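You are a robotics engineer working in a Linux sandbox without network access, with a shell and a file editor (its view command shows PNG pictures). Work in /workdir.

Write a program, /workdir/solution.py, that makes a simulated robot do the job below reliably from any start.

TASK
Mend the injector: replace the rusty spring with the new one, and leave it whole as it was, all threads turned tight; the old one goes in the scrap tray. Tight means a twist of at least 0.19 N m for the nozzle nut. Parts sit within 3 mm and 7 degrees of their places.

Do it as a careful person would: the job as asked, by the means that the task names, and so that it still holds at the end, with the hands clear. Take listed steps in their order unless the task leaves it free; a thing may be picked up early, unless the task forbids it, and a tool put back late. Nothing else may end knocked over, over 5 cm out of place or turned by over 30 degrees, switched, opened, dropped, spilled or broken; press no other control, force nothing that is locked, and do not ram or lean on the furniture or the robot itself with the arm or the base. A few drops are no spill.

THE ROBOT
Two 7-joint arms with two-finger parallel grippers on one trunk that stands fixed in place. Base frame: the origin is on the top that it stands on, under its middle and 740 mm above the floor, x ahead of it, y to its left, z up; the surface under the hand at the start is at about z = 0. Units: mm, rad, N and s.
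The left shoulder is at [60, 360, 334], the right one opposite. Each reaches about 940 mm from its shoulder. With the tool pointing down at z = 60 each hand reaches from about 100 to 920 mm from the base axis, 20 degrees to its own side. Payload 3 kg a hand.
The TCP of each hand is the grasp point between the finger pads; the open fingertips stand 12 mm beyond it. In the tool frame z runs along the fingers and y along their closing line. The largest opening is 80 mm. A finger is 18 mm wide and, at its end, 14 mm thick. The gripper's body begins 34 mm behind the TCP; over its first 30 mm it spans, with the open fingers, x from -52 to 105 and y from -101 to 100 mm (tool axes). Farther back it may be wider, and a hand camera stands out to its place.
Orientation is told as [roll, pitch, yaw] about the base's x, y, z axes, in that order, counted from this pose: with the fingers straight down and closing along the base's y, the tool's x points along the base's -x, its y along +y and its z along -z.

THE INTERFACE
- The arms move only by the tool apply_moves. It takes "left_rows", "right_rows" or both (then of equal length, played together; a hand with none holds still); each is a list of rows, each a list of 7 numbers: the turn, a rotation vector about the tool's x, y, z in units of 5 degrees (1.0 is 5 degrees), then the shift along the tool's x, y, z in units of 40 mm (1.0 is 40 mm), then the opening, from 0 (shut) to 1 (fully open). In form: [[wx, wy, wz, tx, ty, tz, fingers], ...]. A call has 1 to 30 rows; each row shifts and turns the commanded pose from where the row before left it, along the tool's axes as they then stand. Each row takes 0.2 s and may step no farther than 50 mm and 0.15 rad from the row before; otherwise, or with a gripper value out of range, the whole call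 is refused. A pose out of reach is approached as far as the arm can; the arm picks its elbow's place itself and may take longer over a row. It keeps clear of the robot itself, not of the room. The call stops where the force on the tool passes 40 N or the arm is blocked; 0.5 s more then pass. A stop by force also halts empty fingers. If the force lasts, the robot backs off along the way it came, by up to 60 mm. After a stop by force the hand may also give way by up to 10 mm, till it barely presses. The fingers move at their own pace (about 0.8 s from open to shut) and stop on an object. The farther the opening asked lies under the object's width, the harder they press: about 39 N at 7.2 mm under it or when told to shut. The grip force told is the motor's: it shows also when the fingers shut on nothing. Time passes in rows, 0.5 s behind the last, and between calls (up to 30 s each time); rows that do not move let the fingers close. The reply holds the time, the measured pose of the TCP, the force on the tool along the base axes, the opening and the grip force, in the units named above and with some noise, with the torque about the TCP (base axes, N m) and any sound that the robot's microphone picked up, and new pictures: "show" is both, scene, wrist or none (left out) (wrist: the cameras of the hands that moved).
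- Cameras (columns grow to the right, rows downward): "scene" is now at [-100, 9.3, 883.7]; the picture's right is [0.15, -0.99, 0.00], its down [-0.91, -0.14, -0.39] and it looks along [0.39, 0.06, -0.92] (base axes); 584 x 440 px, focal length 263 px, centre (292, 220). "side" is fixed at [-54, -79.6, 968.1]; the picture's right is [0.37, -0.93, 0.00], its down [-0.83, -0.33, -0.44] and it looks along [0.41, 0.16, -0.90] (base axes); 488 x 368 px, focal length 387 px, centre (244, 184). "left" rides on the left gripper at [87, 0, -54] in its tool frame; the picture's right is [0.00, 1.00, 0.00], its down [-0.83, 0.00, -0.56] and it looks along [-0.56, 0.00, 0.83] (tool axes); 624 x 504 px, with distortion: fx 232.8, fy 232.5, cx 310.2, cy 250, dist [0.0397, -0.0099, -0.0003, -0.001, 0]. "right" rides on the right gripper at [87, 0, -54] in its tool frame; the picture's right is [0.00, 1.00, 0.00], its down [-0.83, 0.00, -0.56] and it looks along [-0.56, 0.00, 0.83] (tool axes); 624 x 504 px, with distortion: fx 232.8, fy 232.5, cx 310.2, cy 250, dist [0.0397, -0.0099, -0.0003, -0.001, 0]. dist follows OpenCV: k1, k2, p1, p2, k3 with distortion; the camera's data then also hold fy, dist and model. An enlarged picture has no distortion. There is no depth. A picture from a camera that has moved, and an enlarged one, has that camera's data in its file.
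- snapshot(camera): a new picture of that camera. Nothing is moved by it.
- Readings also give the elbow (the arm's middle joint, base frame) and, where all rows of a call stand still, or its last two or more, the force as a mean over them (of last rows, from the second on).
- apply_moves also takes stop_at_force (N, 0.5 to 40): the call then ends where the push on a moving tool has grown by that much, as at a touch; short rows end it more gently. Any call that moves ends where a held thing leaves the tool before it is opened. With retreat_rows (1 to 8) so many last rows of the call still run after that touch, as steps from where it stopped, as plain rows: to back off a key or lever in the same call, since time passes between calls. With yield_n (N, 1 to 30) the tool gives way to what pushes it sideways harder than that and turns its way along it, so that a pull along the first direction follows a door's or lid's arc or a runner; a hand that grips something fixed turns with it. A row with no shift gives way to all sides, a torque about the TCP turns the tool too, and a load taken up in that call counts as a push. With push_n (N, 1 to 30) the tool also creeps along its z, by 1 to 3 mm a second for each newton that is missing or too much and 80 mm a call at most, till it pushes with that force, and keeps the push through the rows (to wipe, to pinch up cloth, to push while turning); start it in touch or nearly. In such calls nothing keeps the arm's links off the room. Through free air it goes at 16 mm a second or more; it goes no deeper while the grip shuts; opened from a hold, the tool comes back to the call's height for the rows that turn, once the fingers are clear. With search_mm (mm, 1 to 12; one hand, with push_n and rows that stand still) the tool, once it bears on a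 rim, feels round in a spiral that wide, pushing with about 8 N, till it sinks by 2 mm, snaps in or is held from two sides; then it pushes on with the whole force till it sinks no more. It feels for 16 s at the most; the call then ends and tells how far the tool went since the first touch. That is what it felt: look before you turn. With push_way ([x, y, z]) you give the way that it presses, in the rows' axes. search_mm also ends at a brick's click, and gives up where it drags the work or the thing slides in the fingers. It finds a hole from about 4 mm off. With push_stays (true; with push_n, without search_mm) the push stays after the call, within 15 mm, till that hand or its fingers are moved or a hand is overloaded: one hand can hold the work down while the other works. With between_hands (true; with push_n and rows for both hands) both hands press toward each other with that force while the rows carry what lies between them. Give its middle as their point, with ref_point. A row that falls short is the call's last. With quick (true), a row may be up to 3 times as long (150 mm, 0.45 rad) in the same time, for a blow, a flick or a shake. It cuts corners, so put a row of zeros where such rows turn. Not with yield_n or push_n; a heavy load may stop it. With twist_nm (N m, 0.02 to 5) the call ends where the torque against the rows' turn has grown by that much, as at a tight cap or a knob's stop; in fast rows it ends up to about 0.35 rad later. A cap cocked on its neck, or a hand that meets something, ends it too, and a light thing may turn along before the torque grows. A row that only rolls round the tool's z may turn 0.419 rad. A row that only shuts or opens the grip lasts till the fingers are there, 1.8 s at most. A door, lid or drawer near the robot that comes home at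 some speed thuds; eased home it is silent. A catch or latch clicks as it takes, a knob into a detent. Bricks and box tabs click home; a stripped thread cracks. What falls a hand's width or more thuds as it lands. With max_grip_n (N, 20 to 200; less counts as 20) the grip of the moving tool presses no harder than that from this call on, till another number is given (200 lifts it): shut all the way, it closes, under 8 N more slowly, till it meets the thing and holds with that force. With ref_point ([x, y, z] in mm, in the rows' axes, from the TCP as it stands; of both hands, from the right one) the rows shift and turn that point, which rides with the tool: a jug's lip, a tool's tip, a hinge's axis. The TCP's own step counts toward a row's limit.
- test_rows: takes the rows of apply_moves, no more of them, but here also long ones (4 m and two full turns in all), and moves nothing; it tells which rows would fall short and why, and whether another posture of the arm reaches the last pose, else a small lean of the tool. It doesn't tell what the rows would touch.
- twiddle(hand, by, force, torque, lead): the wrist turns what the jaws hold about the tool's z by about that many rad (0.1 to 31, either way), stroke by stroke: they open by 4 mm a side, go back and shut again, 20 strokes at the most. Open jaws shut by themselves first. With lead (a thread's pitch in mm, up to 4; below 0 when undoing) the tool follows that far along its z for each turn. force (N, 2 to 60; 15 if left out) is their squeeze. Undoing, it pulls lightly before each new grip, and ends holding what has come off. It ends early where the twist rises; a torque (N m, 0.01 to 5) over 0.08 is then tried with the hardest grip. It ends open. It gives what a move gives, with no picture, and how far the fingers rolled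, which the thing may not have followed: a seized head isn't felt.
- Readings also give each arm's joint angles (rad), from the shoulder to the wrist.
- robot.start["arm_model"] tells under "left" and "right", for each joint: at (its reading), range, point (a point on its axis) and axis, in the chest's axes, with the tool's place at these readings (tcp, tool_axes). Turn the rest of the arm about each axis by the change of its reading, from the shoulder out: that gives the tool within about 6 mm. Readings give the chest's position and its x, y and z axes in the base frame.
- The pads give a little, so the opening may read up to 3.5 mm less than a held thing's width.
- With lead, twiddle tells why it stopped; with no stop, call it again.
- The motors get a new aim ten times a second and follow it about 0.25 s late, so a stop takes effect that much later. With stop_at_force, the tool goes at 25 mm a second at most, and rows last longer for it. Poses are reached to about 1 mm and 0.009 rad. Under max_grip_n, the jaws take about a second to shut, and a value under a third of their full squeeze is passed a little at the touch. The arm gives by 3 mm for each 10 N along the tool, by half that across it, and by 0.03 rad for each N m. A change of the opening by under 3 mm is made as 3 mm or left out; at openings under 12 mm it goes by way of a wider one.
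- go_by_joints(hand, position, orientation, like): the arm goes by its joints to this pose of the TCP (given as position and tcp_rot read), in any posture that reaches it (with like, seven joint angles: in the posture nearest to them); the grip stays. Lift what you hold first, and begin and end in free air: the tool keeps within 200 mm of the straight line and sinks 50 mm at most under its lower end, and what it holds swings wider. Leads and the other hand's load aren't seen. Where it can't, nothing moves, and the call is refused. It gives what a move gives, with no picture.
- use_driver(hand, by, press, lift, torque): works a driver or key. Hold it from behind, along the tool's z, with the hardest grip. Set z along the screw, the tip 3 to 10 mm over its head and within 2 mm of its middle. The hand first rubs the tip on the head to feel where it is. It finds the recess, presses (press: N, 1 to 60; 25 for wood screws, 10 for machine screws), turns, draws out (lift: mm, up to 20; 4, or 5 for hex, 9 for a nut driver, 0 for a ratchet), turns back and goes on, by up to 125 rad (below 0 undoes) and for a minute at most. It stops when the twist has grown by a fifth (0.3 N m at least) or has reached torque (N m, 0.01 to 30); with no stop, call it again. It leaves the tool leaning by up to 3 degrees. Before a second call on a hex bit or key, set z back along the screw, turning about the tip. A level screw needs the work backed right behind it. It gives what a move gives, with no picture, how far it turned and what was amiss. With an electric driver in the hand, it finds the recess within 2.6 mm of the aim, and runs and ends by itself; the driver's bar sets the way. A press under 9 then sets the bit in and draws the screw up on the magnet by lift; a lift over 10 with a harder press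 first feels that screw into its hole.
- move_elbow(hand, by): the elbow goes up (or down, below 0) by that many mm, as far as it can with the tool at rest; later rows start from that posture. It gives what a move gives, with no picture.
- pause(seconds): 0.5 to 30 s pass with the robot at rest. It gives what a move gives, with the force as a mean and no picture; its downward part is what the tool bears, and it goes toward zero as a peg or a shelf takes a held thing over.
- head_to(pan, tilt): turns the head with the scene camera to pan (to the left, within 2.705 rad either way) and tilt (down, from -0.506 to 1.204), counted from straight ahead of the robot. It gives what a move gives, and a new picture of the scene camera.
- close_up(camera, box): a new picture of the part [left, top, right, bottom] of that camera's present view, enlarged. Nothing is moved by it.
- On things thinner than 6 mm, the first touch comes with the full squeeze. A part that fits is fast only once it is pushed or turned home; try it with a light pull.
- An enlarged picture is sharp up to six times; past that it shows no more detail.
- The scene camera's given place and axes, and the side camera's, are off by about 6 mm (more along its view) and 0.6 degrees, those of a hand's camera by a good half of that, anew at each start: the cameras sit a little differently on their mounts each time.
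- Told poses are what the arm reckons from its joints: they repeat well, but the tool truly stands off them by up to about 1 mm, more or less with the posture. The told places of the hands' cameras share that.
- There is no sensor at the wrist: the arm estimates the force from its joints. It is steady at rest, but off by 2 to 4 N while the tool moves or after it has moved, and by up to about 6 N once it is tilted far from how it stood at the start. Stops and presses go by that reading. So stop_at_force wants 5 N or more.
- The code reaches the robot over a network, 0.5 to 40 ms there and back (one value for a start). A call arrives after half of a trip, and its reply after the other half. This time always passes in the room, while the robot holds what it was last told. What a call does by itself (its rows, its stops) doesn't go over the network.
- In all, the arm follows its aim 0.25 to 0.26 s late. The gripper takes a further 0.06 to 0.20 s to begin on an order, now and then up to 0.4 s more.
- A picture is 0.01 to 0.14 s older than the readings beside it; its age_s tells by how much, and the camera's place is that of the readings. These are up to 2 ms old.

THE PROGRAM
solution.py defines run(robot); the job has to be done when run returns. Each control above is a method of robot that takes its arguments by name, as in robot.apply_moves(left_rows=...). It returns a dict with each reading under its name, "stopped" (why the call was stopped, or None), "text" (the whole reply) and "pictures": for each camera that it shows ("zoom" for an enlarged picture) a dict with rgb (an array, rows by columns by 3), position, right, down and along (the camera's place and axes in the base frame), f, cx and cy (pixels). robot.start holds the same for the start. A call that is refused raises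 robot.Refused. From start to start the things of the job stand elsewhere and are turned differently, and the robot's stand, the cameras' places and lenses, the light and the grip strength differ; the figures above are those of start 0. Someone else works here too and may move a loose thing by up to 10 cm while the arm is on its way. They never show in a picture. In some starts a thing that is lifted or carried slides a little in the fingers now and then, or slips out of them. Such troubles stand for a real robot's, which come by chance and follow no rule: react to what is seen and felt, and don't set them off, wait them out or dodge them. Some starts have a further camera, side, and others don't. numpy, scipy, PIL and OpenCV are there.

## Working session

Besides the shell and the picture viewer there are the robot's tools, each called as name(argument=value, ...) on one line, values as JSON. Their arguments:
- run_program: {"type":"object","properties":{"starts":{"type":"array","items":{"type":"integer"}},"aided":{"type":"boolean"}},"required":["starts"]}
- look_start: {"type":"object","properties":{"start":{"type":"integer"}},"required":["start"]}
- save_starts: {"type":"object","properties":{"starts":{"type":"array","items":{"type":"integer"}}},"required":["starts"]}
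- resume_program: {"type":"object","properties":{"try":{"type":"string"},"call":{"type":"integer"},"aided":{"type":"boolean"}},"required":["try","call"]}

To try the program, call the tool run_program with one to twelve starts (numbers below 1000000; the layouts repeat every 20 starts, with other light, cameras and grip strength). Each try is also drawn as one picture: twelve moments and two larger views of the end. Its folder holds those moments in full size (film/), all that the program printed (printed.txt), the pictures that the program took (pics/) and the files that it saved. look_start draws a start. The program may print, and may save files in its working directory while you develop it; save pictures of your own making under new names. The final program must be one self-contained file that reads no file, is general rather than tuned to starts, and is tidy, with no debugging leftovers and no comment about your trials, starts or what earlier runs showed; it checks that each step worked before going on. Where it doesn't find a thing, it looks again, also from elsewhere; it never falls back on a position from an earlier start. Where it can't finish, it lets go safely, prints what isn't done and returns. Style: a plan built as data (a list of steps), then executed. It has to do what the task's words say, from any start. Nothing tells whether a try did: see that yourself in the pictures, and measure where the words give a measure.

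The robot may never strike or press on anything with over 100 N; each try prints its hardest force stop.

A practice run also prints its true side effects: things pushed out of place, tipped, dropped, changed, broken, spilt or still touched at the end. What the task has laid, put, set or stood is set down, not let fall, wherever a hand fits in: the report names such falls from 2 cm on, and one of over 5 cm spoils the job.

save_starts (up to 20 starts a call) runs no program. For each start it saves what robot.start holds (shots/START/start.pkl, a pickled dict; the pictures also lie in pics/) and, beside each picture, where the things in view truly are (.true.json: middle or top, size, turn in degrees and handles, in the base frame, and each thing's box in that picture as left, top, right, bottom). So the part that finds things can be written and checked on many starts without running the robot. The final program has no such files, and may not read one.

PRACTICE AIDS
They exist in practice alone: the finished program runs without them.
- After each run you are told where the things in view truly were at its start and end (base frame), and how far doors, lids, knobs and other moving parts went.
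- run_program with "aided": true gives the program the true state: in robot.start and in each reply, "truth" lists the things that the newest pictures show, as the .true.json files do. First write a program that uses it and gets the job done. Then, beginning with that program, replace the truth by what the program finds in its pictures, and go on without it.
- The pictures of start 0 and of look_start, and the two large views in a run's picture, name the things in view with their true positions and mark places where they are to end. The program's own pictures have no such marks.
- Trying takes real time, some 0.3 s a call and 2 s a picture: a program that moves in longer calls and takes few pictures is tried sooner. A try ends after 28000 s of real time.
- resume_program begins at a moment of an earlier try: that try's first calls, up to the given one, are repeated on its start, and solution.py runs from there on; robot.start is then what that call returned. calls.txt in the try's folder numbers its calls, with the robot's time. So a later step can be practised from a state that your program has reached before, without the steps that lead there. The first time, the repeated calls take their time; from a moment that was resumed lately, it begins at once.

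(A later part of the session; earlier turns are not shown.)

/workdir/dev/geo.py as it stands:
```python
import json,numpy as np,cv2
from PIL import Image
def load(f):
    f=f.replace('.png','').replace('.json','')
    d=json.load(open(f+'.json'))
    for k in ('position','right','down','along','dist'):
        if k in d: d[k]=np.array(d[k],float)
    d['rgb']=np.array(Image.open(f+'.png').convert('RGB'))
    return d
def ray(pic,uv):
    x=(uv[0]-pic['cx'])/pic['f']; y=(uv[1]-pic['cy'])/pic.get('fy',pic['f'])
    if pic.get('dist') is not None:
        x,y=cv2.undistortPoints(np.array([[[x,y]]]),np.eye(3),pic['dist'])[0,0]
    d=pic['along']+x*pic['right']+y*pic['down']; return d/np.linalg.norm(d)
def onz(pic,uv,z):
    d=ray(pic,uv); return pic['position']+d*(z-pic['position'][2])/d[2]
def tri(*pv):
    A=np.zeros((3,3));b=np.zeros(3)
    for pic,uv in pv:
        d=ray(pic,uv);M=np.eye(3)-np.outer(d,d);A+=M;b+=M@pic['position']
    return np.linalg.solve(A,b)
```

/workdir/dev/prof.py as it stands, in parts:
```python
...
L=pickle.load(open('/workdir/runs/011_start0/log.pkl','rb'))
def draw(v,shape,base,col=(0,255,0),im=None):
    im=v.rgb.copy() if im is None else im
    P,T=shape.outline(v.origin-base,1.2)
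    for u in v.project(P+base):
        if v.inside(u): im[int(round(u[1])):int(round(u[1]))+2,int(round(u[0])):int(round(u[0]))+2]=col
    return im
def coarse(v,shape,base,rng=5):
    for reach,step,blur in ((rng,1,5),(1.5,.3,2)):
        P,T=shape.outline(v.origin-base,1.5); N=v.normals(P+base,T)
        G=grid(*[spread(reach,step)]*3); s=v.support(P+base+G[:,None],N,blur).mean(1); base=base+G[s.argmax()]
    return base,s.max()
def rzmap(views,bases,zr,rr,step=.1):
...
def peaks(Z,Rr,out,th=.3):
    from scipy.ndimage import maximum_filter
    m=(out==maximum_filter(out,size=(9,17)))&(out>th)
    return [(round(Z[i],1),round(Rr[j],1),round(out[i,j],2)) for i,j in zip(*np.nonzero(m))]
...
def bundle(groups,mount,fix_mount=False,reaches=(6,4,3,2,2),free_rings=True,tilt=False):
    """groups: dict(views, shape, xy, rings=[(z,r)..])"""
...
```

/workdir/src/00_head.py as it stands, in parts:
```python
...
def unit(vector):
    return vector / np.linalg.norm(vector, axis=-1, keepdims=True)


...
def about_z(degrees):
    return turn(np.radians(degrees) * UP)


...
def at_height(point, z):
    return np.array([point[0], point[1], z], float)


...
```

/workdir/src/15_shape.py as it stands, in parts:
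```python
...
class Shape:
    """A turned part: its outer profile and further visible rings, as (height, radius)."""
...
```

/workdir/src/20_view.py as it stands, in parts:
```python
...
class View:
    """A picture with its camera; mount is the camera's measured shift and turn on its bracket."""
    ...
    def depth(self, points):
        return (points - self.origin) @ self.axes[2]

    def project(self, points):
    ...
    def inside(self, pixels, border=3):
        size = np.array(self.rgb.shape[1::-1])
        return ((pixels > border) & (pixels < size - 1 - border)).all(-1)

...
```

View /tmp/m.png

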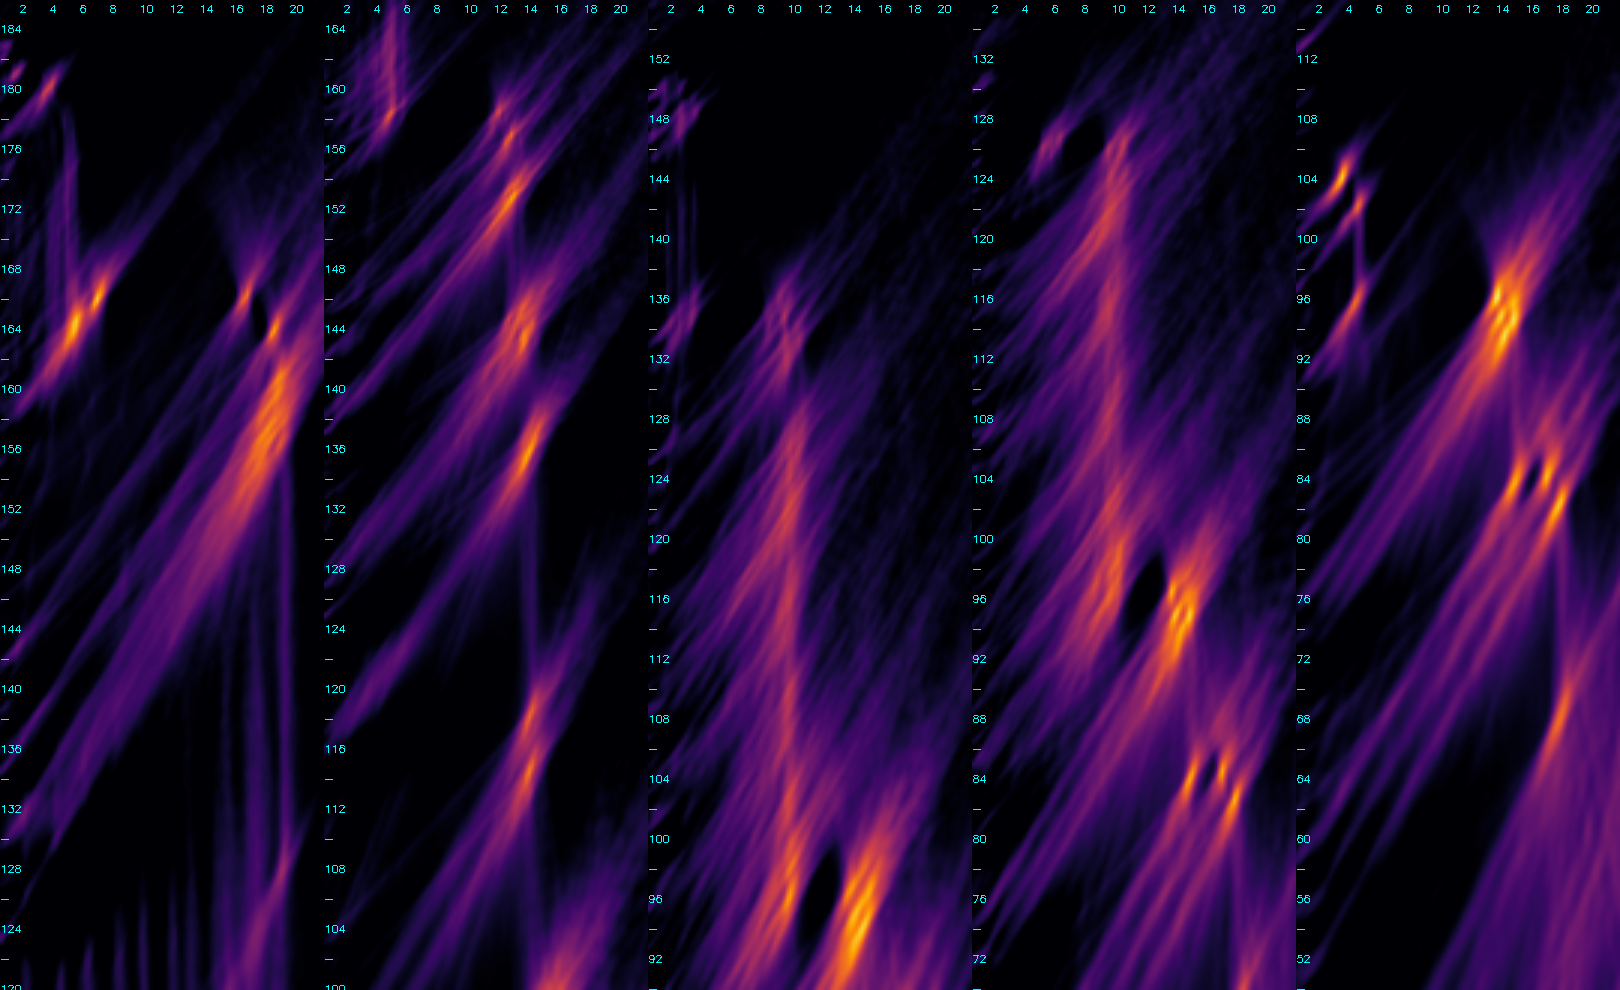

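```bash
cd /workdir; cat > /tmp/a.py <<'EOF'
exec(open('/workdir/dev/prof.py').read())
X=np.array([255,80,0.]); m=np.array([.6,-1.9,3.2,-.003,-.003,-.001])
V=lambda idx:[View(L[i]['pic'],m) for i in idx]
body=Shape([(68,18),(83,18),(84,17),(84,15),(95,15),(96,13.7),(96,4.75),(102.5,4.75),(104,3.5)])
gs=[dict(views=V(range(8)),shape=Shape([(85,18.5),(164,18.5),(166,16.5),(166,5),(178,5),(180,3.7),(180.5,1.5),(183,.6)]),xy=X[:2],rings=[(166,16.5),(164,18.5),(166,7),(164.5,5.5),(180,3.7),(161,18.5),(158,18.5)]),
dict(views=V(range(45,52)),shape=body,xy=X[:2],rings=body.profile),
dict(views=V(range(20,27)),shape=Shape([(96,14),(143.2,14),(144,13),(157,13),(158,12),(158,5),(180,5)]),xy=X[:2],rings=[(114,14),(118,14),(135.4,14),(136.6,14),(143.2,14),(157,13),(158,12),(158,5),(152,13),(153,13)]),
dict(views=V(range(37,44)),shape=Shape([(96,10),(126,10)]),xy=X[:2],rings=[(126,10),(126,5.7),(96,10)]),
]
m=bundle(gs,m,reaches=(6,4,3,2,2))
# seat: per-view alignment, then ring map
seat=Shape([(126,9.5),(133,9.5),(134,8.5),(134,3),(148.5,3),(150,1.8)])
vs=V(range(28,35)); bs=[coarse(v,seat,X,2) for v in vs]; print([(b.round(1).tolist(),round(s,2)) for b,s in bs])
print(peaks(*rzmap(vs,[at_height(b,0) for b,s in bs],(124,153),(1,11)),.25))
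# left camera: cage top
P=lambda n:load('/workdir/runs/007_start0/pics/%03d_zoom'%n)
cage=Shape([(96,14),(143.2,14),(144,13.2)],[(114,14),(118,14),(135.4,14),(136.6,14)])
vs=[View(P(55)),View(P(70)),View(P(62)),View(P(59))]; b0=[X,np.array([409,340,-96.]),X+[0,0,61],X]
bs=[coarse(v,cage,b,7) for v,b in zip(vs,b0)]; print([((v.axes@(b-c)).round(1).tolist(),round(s,2)) for (b,s),v,c in zip(bs,vs,b0)])
print(peaks(*rzmap(vs[1:3],[b for b,s in bs][1:3],(138,147),(1,15)),.3))
print(peaks(*rzmap([vs[0],vs[3]],[bs[0][0],bs[3][0]],(145,153),(1,5)),.3))
vs=[View(load('/workdir/runs/008_start0/pics/%03d_zoom'%n)) for n in (88,95,106)]
b0=[X,X+[0,0,61],np.array([350,220,-112.])]
bs=[coarse(v,seat,b,7) for v,b in zip(vs,b0)]; print([((v.axes@(b-c)).round(1).tolist(),round(s,2)) for (b,s),v,c in zip(bs,vs,b0)])
print(peaks(*rzmap(vs,[b for b,s in bs],(118,153),(1,11)),.25))
ims=[draw(v,seat,b) for v,(b,s) in zip(vs,bs)]
Image.fromarray(np.hstack([i[:500] for i in ims])).save('/tmp/m.png')
EOF
python3 /tmp/a.py | sed 's/np.float[0-9]*//g; s/((/(/g'
```

```text
n 8876 rms 0.912 mount [ 0.22 -1.05  3.52] [-0.37 -0.35  0.11]
   [254.91  80.33] [(166.89, 16.54, 695), (164.8, 18.48, 763), (166.86, 6.9, 221), (164.5, 5.5, 0), (180.82, 3.62, 111), (161.21, 18.52, 404), (158.74, 18.43, 349)]
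   [254.9   80.23] [(68.69, 17.72, 275), (83.38, 17.84, 434), (85.16, 16.94, 393), (84.7, 14.85, 276), (95.53, 14.8, 557), (97.09, 13.61, 536), (96.86, 4.47, 55), (103.31, 4.59, 105), (104.95, 3.4, 93)]
   [255.   80.5] [(115.23, 14.09, 287), (118.85, 14.1, 287), (136.49, 14.09, 267), (137.19, 13.96, 268), (144.24, 13.98, 279), (157.46, 12.82, 414), (158.88, 11.89, 378), (158.98, 5.02, 95), (153.34, 12.96, 261), (153.31, 12.93, 256)]
   [254.64  80.48] [(126.92, 9.91, 403), (127.0, 5.6, 210), (96.92, 9.82, 204)]
[([253.8, 80.3, 1.5], (0.64)), ([254.4, 79.8, 1.2], (0.57)), ([255.6, 79.1, 3.5], (0.64)), ([255.5, 80.6, 2.5], (0.63)), ([254.3, 79.9, 1.1], (0.59)), ([254.4, 80.1, 0.5], (0.62)), ([253.7, 80.6, 1.9], (0.6))]
[(124.4), (9.3), (0.35)), (125.3), (10.0), (0.34)), (127.7), (9.8), (0.46)), (133.2), (8.8), (0.26)), (134.2), (9.8), (0.45)), (136.1), (8.8), (0.38)), (136.2), (2.9), (0.38)), (137.2), (2.9), (0.32)), (137.6), (8.6), (0.26)), (149.5), (3.0), (0.44)), (151.0), (1.9), (0.3))]
[([3.0, 0.8, 4.2], (0.83)), ([2.3, 0.6, 3.3], (0.86)), ([3.7, 0.5, 3.6], (0.67)), ([2.4, 1.2, 4.5], (0.67))]
[(138.0), (14.7), (0.3)), (143.0), (3.3), (0.31)), (143.2), (13.8), (0.56)), (143.9), (4.7), (0.47)), (144.0), (13.5), (0.46))]
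[(148.5), (3.2), (0.32))]
[([3.0, 0.5, 2.5], (0.58)), ([2.0, -0.7, -0.9], (0.6)), ([2.7, 0.7, -2.2], (0.68))]
[(126.2), (9.6), (0.65)), (132.6), (1.0), (0.25)), (133.2), (9.8), (0.48)), (134.0), (2.8), (0.46)), (134.0), (8.4), (0.48)), (135.2), (3.0), (0.36)), (146.9), (2.9), (0.36))]
```

View /tmp/m.png

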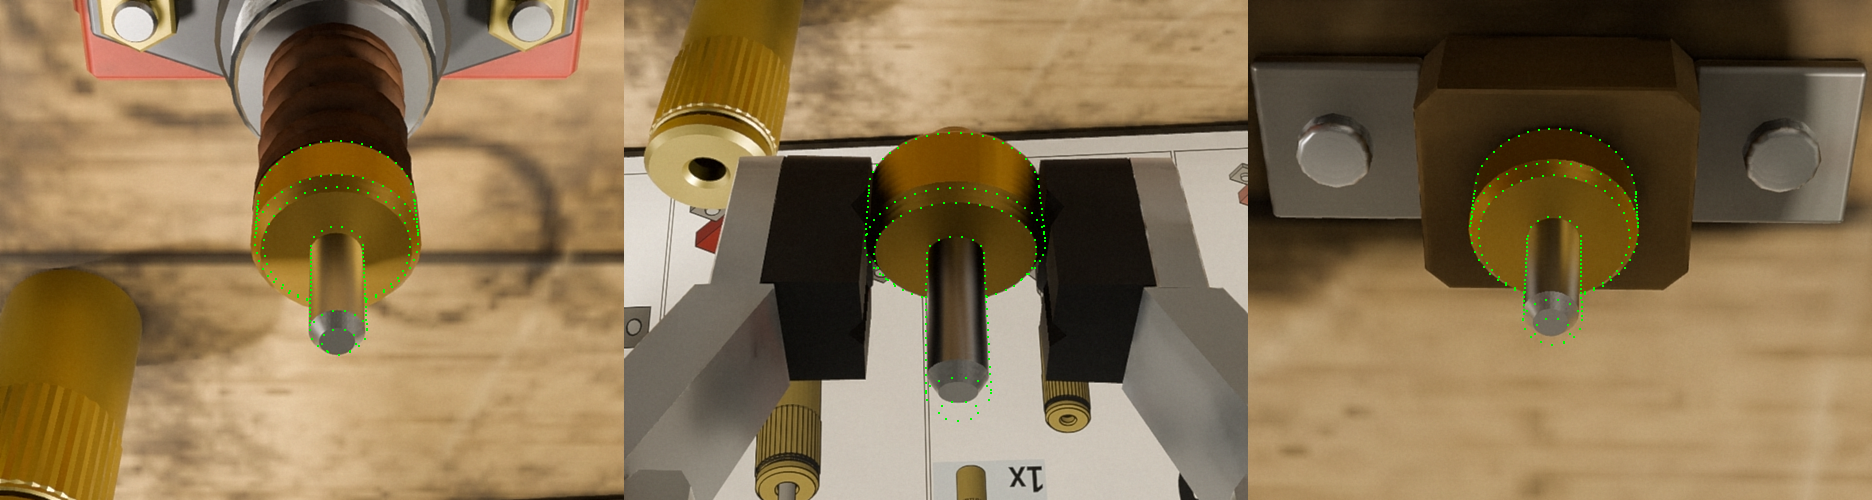

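```bash
cd /workdir
cat > /tmp/a.py <<'EOF'
exec(open('/workdir/dev/prof.py').read())
X=np.array([254.9,80.3,0.9]); m=np.r_[.22,-1.05,3.52,np.radians([-.37,-.35,.11])]
def line(v,im,a,b,col=(0,255,0),s=1):
    P=a+np.linspace(0,1,int(np.linalg.norm(b-a)/s)+2)[:,None]*(b-a)
    for u,d in zip(v.project(P),v.depth(P)):
        if d>10 and v.inside(u): im[int(round(u[1])),int(round(u[0]))]=col
def rect(v,im,c,hx,hy,z,R=np.eye(3),col=(0,255,0)):
    C=[c+R@[sx*hx,sy*hy,z] for sx,sy in ((1,1),(1,-1),(-1,-1),(-1,1))]
    for i in range(4): line(v,im,C[i],C[i-1],col,.4)
def tri(pv):
    A=np.zeros((3,3));b=np.zeros(3)
    for v,uv in pv:
        d=unit(np.r_[(np.array(uv)-v.centre)/v.focal,1]@v.axes);M=np.eye(3)-np.outer(d,d);A+=M;b+=M@v.origin
    return np.linalg.solve(A,b)
ims=[]
vs=[(View(L[i]['pic'],m),X) for i in (45,48,49)]+[(View(load('/workdir/runs/010_start2/pics/%03d_zoom'%n)),np.array([595,-130,0.])) for n in (13,17)]
for v,c in vs:
    im=v.rgb.copy()
    rect(v,im,c,31,52,8); rect(v,im,c,22,45,60,col=(0,255,255))
    for s in (-1,1): rect(v,im,c+[0,32*s,0],3.5,3.5,78,col=(255,255,0))
    rect(v,im,c,11,73,2,col=(0,0,255)); 
    for s in (-1,1): line(v,im,c+[20*s,0,42],c+[36*s,0,42],(255,0,255),.3)
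    ims.append(im[:500])
v=View(load('/workdir/shots/0/pics/000_right')); im=v.rgb.copy()
c=np.array([555,79,0.]); R=about_z(-86+90)
rect(v,im,c,96.5,210,0,R)
for s in (-1,1): line(v,im,c+R@[-96.5,210*s,0],c+R@[-96.5+134,210*s,265],(255,0,0))
line(v,im,c+R@[-96.5+134,210,265],c+R@[-96.5+134,-210,265],(255,0,0))
rect(v,im,np.array([311,-98,0.]),65,50,28,about_z(152))
ims.append(im[:500])
Image.fromarray(np.vstack([np.hstack(ims[:3]),np.hstack(ims[3:])])).save('/tmp/m.png')
EOF
python3 /tmp/a.py
```

```text
(no output)
```

View /tmp/m.png

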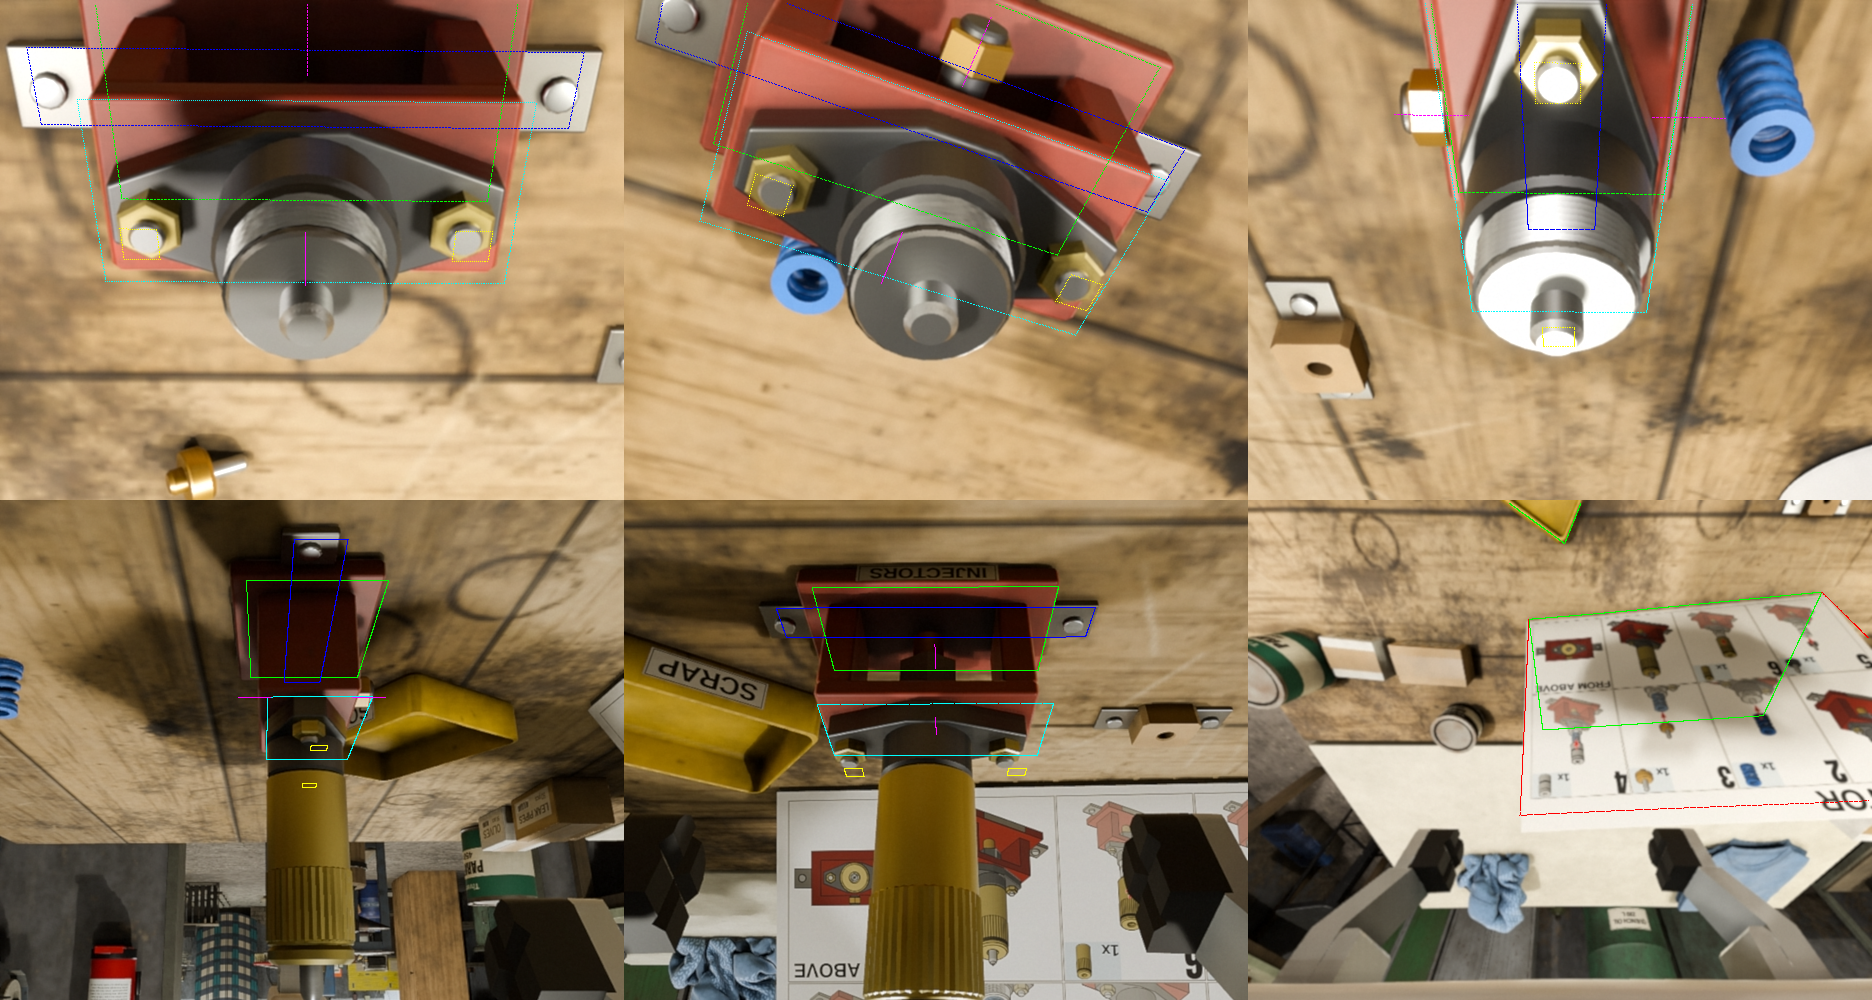

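```bash
cd /workdir; ls; ls src dev runs; cat src/00_head.py; cat src/15_shape.py; cat src/20_view.py
```

```text
dev
pics
runs
shots
solution.py
src
start0
dev:
common.py
geo.py
kin0.py
mont.py
prof.py
reh_lib.py
rehearse.py

runs:
002_start0
003_start0
004_start0
005_start0
006_start0
007_start0
008_start0
009_start2
010_start2
011_start0
012_start2

src:
00_head.py
15_shape.py
20_view.py
"""Mend the injector: strip it, swap the rusty spring for the new one, build it up again.

Lengths are in mm, forces in N; yaw and tilt of the hand are in degrees.
"""
import itertools
from dataclasses import dataclass, field

import cv2
import numpy as np
from scipy.spatial.transform import Rotation

UP = np.array([0.0, 0.0, 1.0])
FINGERS_DOWN = np.diag([-1.0, 1.0, -1.0])


class Trouble(Exception):
    """A step cannot be finished."""


def unit(vector):
    return vector / np.linalg.norm(vector, axis=-1, keepdims=True)


def turn(vector):
    return cv2.Rodrigues(np.asarray(vector, float))[0]


def turn_of(matrix):
    return Rotation.from_matrix(matrix).as_rotvec()


def about_z(degrees):
    return turn(np.radians(degrees) * UP)


def turn_between(start, end):
    axis = np.cross(start, end)
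    size = np.linalg.norm(axis)
    return turn(axis / size * np.arctan2(size, start @ end)) if size > 1e-9 else np.eye(3)


def at_height(point, z):
    return np.array([point[0], point[1], z], float)


def grid(*axes):
    return np.stack(np.meshgrid(*axes, indexing="ij"), -1).reshape(-1, len(axes)).astype(float)


def spread(reach, step):
    count = int(round(reach / step))
    return np.arange(-count, count + 1) * float(step)


@dataclass
class Shape:
    """A turned part: its outer profile and further visible rings, as (height, radius)."""

    profile: list
    marks: list = field(default_factory=list)
    unseen: list = field(default_factory=list)

    @property
    def height(self):
        return self.profile[-1][0]

    @property
    def radius(self):
        return max(radius for _, radius in self.profile)

    def outline(self, eye, pitch=1.0):
        """Points and tangents of the edges seen from eye, all in the part's own frame."""
        points, tangents = [], []
        for z, radius in self.profile + self.marks:
            if (z, radius) not in self.unseen:
                angles = np.linspace(0, 2 * np.pi, max(8, int(2 * np.pi * radius / pitch)), endpoint=False)
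                cos, sin = np.cos(angles), np.sin(angles)
                points.append(np.column_stack([radius * cos, radius * sin, z + 0 * cos]))
                tangents.append(np.column_stack([-sin, cos, 0 * cos]))
        for (low, radius), (high, above) in zip(self.profile, self.profile[1:]):
            if radius == above and high - low > 3 and np.hypot(*eye[:2]) > 1.5 * radius:
                heights = np.arange(low + 0.5, high, pitch * 0.6)
                for side in (-1, 1):
                    angle = np.arctan2(eye[1], eye[0]) + side * np.arccos(radius / np.hypot(*eye[:2]))
                    points.append(radius * np.array([np.cos(angle), np.sin(angle), 0]) + heights[:, None] * UP)
                    tangents.append(np.tile(UP, (len(heights), 1)))
        points, tangents = np.vstack(points), np.vstack(tangents)
        rays = points[:, None] + np.geomspace(0.5, 100, 36)[:, None] * unit(eye - points)[:, None]
        seen = ~self.holds(rays, -0.1).any(1)
        return points[seen], tangents[seen]

    def holds(self, points, margin=0.0):
        heights, radii = np.array(self.profile).T
        radius = np.interp(points[..., 2], heights + 1e-6 * np.arange(len(heights)), radii, -9, -9)
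        return np.hypot(points[..., 0], points[..., 1]) < radius + margin


# ---------------------------------------------------------------- pictures

def sample(image, pixels):
    """Bilinear values of an image at pixels (..., 2); zero outside."""
    flat = pixels.reshape(-1, 2).astype(np.float32)
    count = len(flat)
    flat = np.pad(flat, ((0, -count % 1024), (0, 0))).reshape(-1, 1024, 2)
    values = cv2.remap(image, flat, None, cv2.INTER_LINEAR)
    return values.reshape(-1, *image.shape[2:])[:count].reshape(*pixels.shape[:-1], *image.shape[2:])


class View:
    """A picture with its camera; mount is the camera's measured shift and turn on its bracket."""

    def __init__(self, picture, mount=None):
        self.picture = picture
        self.rgb = picture.get("rgb")
        self.focal = np.array([picture["f"], picture.get("fy", picture["f"])])
        self.centre = np.array([picture["cx"], picture["cy"]]) - 0.5
        self.dist = picture.get("dist")
        self.maps = {}
        self.remount(np.zeros(6) if mount is None else mount)

    def remount(self, mount):
        axes = np.array([self.picture[key] for key in ("right", "down", "along")], float)
        self.origin = self.picture["position"] + mount[:3] @ axes
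        self.axes = turn(mount[3:]) @ axes

    def depth(self, points):
        return (points - self.origin) @ self.axes[2]

    def project(self, points):
        local = (points - self.origin) @ self.axes.T
        flat = local[..., :2] / np.maximum(local[..., 2:], 1.0)
        if self.dist is not None:
            k1, k2, p1, p2 = self.dist[:4]
            x, y = flat[..., 0], flat[..., 1]
            square = np.minimum(x * x + y * y, 4.0)
            bulge = 1 + k1 * square + k2 * square ** 2
            flat = np.stack([x * bulge + 2 * p1 * x * y + p2 * (square + 2 * x * x),
                             y * bulge + 2 * p2 * x * y + p1 * (square + 2 * y * y)], -1)
        return flat * self.focal + self.centre

    def inside(self, pixels, border=3):
        size = np.array(self.rgb.shape[1::-1])
        return ((pixels > border) & (pixels < size - 1 - border)).all(-1)

    def normals(self, points, tangents):
        along = unit(self.project(points + 0.05 * tangents) - self.project(points) + 1e-12)
        return np.stack([-along[..., 1], along[..., 0]], -1)

    def tensor(self):
        """Edge strength, in units of the picture's grain, and the doubled direction of its gradient."""
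        if "tensor" not in self.maps:
            soft = cv2.GaussianBlur(np.log(self.rgb.astype(np.float32) + 25), (0, 0), 1.1)
            dx = cv2.Scharr(soft, -1, 1, 0) / 32
            dy = cv2.Scharr(soft, -1, 0, 1) / 32
            tone = np.eye(3, dtype=np.float32) * 2 - 0.4
            dx, dy = dx @ tone, dy @ tone
            double = np.dstack([(dx * dx - dy * dy).sum(2), 2 * (dx * dy).sum(2)])
            energy = np.linalg.norm(double, axis=2) + 1e-12
            grain = max(0.012, 2.0 * np.sqrt(np.median(energy)))
            self.maps["tensor"] = np.sqrt(energy) / grain, double / energy[..., None]
        return self.maps["tensor"]

    def edges(self, blur):
        """Thinned edges, spread over about so many pixels, as doubled directions."""
        if "thin" not in self.maps:
            strength, double = self.tensor()
            angle = 0.5 * np.arctan2(double[..., 1], double[..., 0])
            across = np.dstack([np.cos(angle), np.sin(angle)])
            here = np.dstack(np.meshgrid(*map(np.arange, self.rgb.shape[1::-1])))
            crest = (strength >= sample(strength, here + across)) & (strength >= sample(strength, here - across))
            weight = crest * strength ** 2 / (1 + strength ** 2)
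            self.maps["thin"] = (double * weight[..., None]).astype(np.float32)
        if blur not in self.maps:
            wide = cv2.GaussianBlur(self.maps["thin"], (0, 0), blur) * (2.5 * blur)
            self.maps[blur] = wide / np.maximum(1.0, np.linalg.norm(wide, axis=2, keepdims=True))
        return self.maps[blur]

    def support(self, points, normals, blur):
        """How well edges of the picture lie on model points (..., n, 3), from 0 to 1 for each."""
        double = np.stack([normals[..., 0] ** 2 - normals[..., 1] ** 2, 2 * normals[..., 0] * normals[..., 1]], -1)
        return (sample(self.edges(blur), self.project(points)) * double).sum(-1)

    def nearest_edges(self, pixels, normals, reach):
        """Distance along each normal to the best edge that runs the right way, and its weight."""
        strength, double = self.tensor()
        steps = spread(reach + 1, 0.5)
        line = pixels[:, None] + steps[:, None] * normals[:, None]
        wanted = np.stack([normals[:, 0] ** 2 - normals[:, 1] ** 2, 2 * normals[:, 0] * normals[:, 1]], -1)
        agree = (sample(double, line) * wanted[:, None]).sum(-1)[:, 1:-1]
        value = sample(strength, line)
        before, middle, after = value[:, :-2], value[:, 1:-1], value[:, 2:]
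        weight = (middle > before) * (middle >= after) * np.clip(3 * agree - 2, 0, 1) * middle ** 2 / (1 + middle ** 2)
        best = np.argmax(weight * np.exp(-(steps[1:-1] / reach) ** 2 * 1.5), 1)
        rows = np.arange(len(pixels))
        around = sample(strength, line[rows, best + 1][:, None] + spread(1, 1)[:, None] * normals[:, None])
        bend = np.minimum(around[:, 0] - 2 * around[:, 1] + around[:, 2], -1e-6)
        shift = np.clip(0.5 * (around[:, 0] - around[:, 2]) / bend, -0.6, 0.6)
        return steps[best + 1] + shift, weight[rows, best]
```

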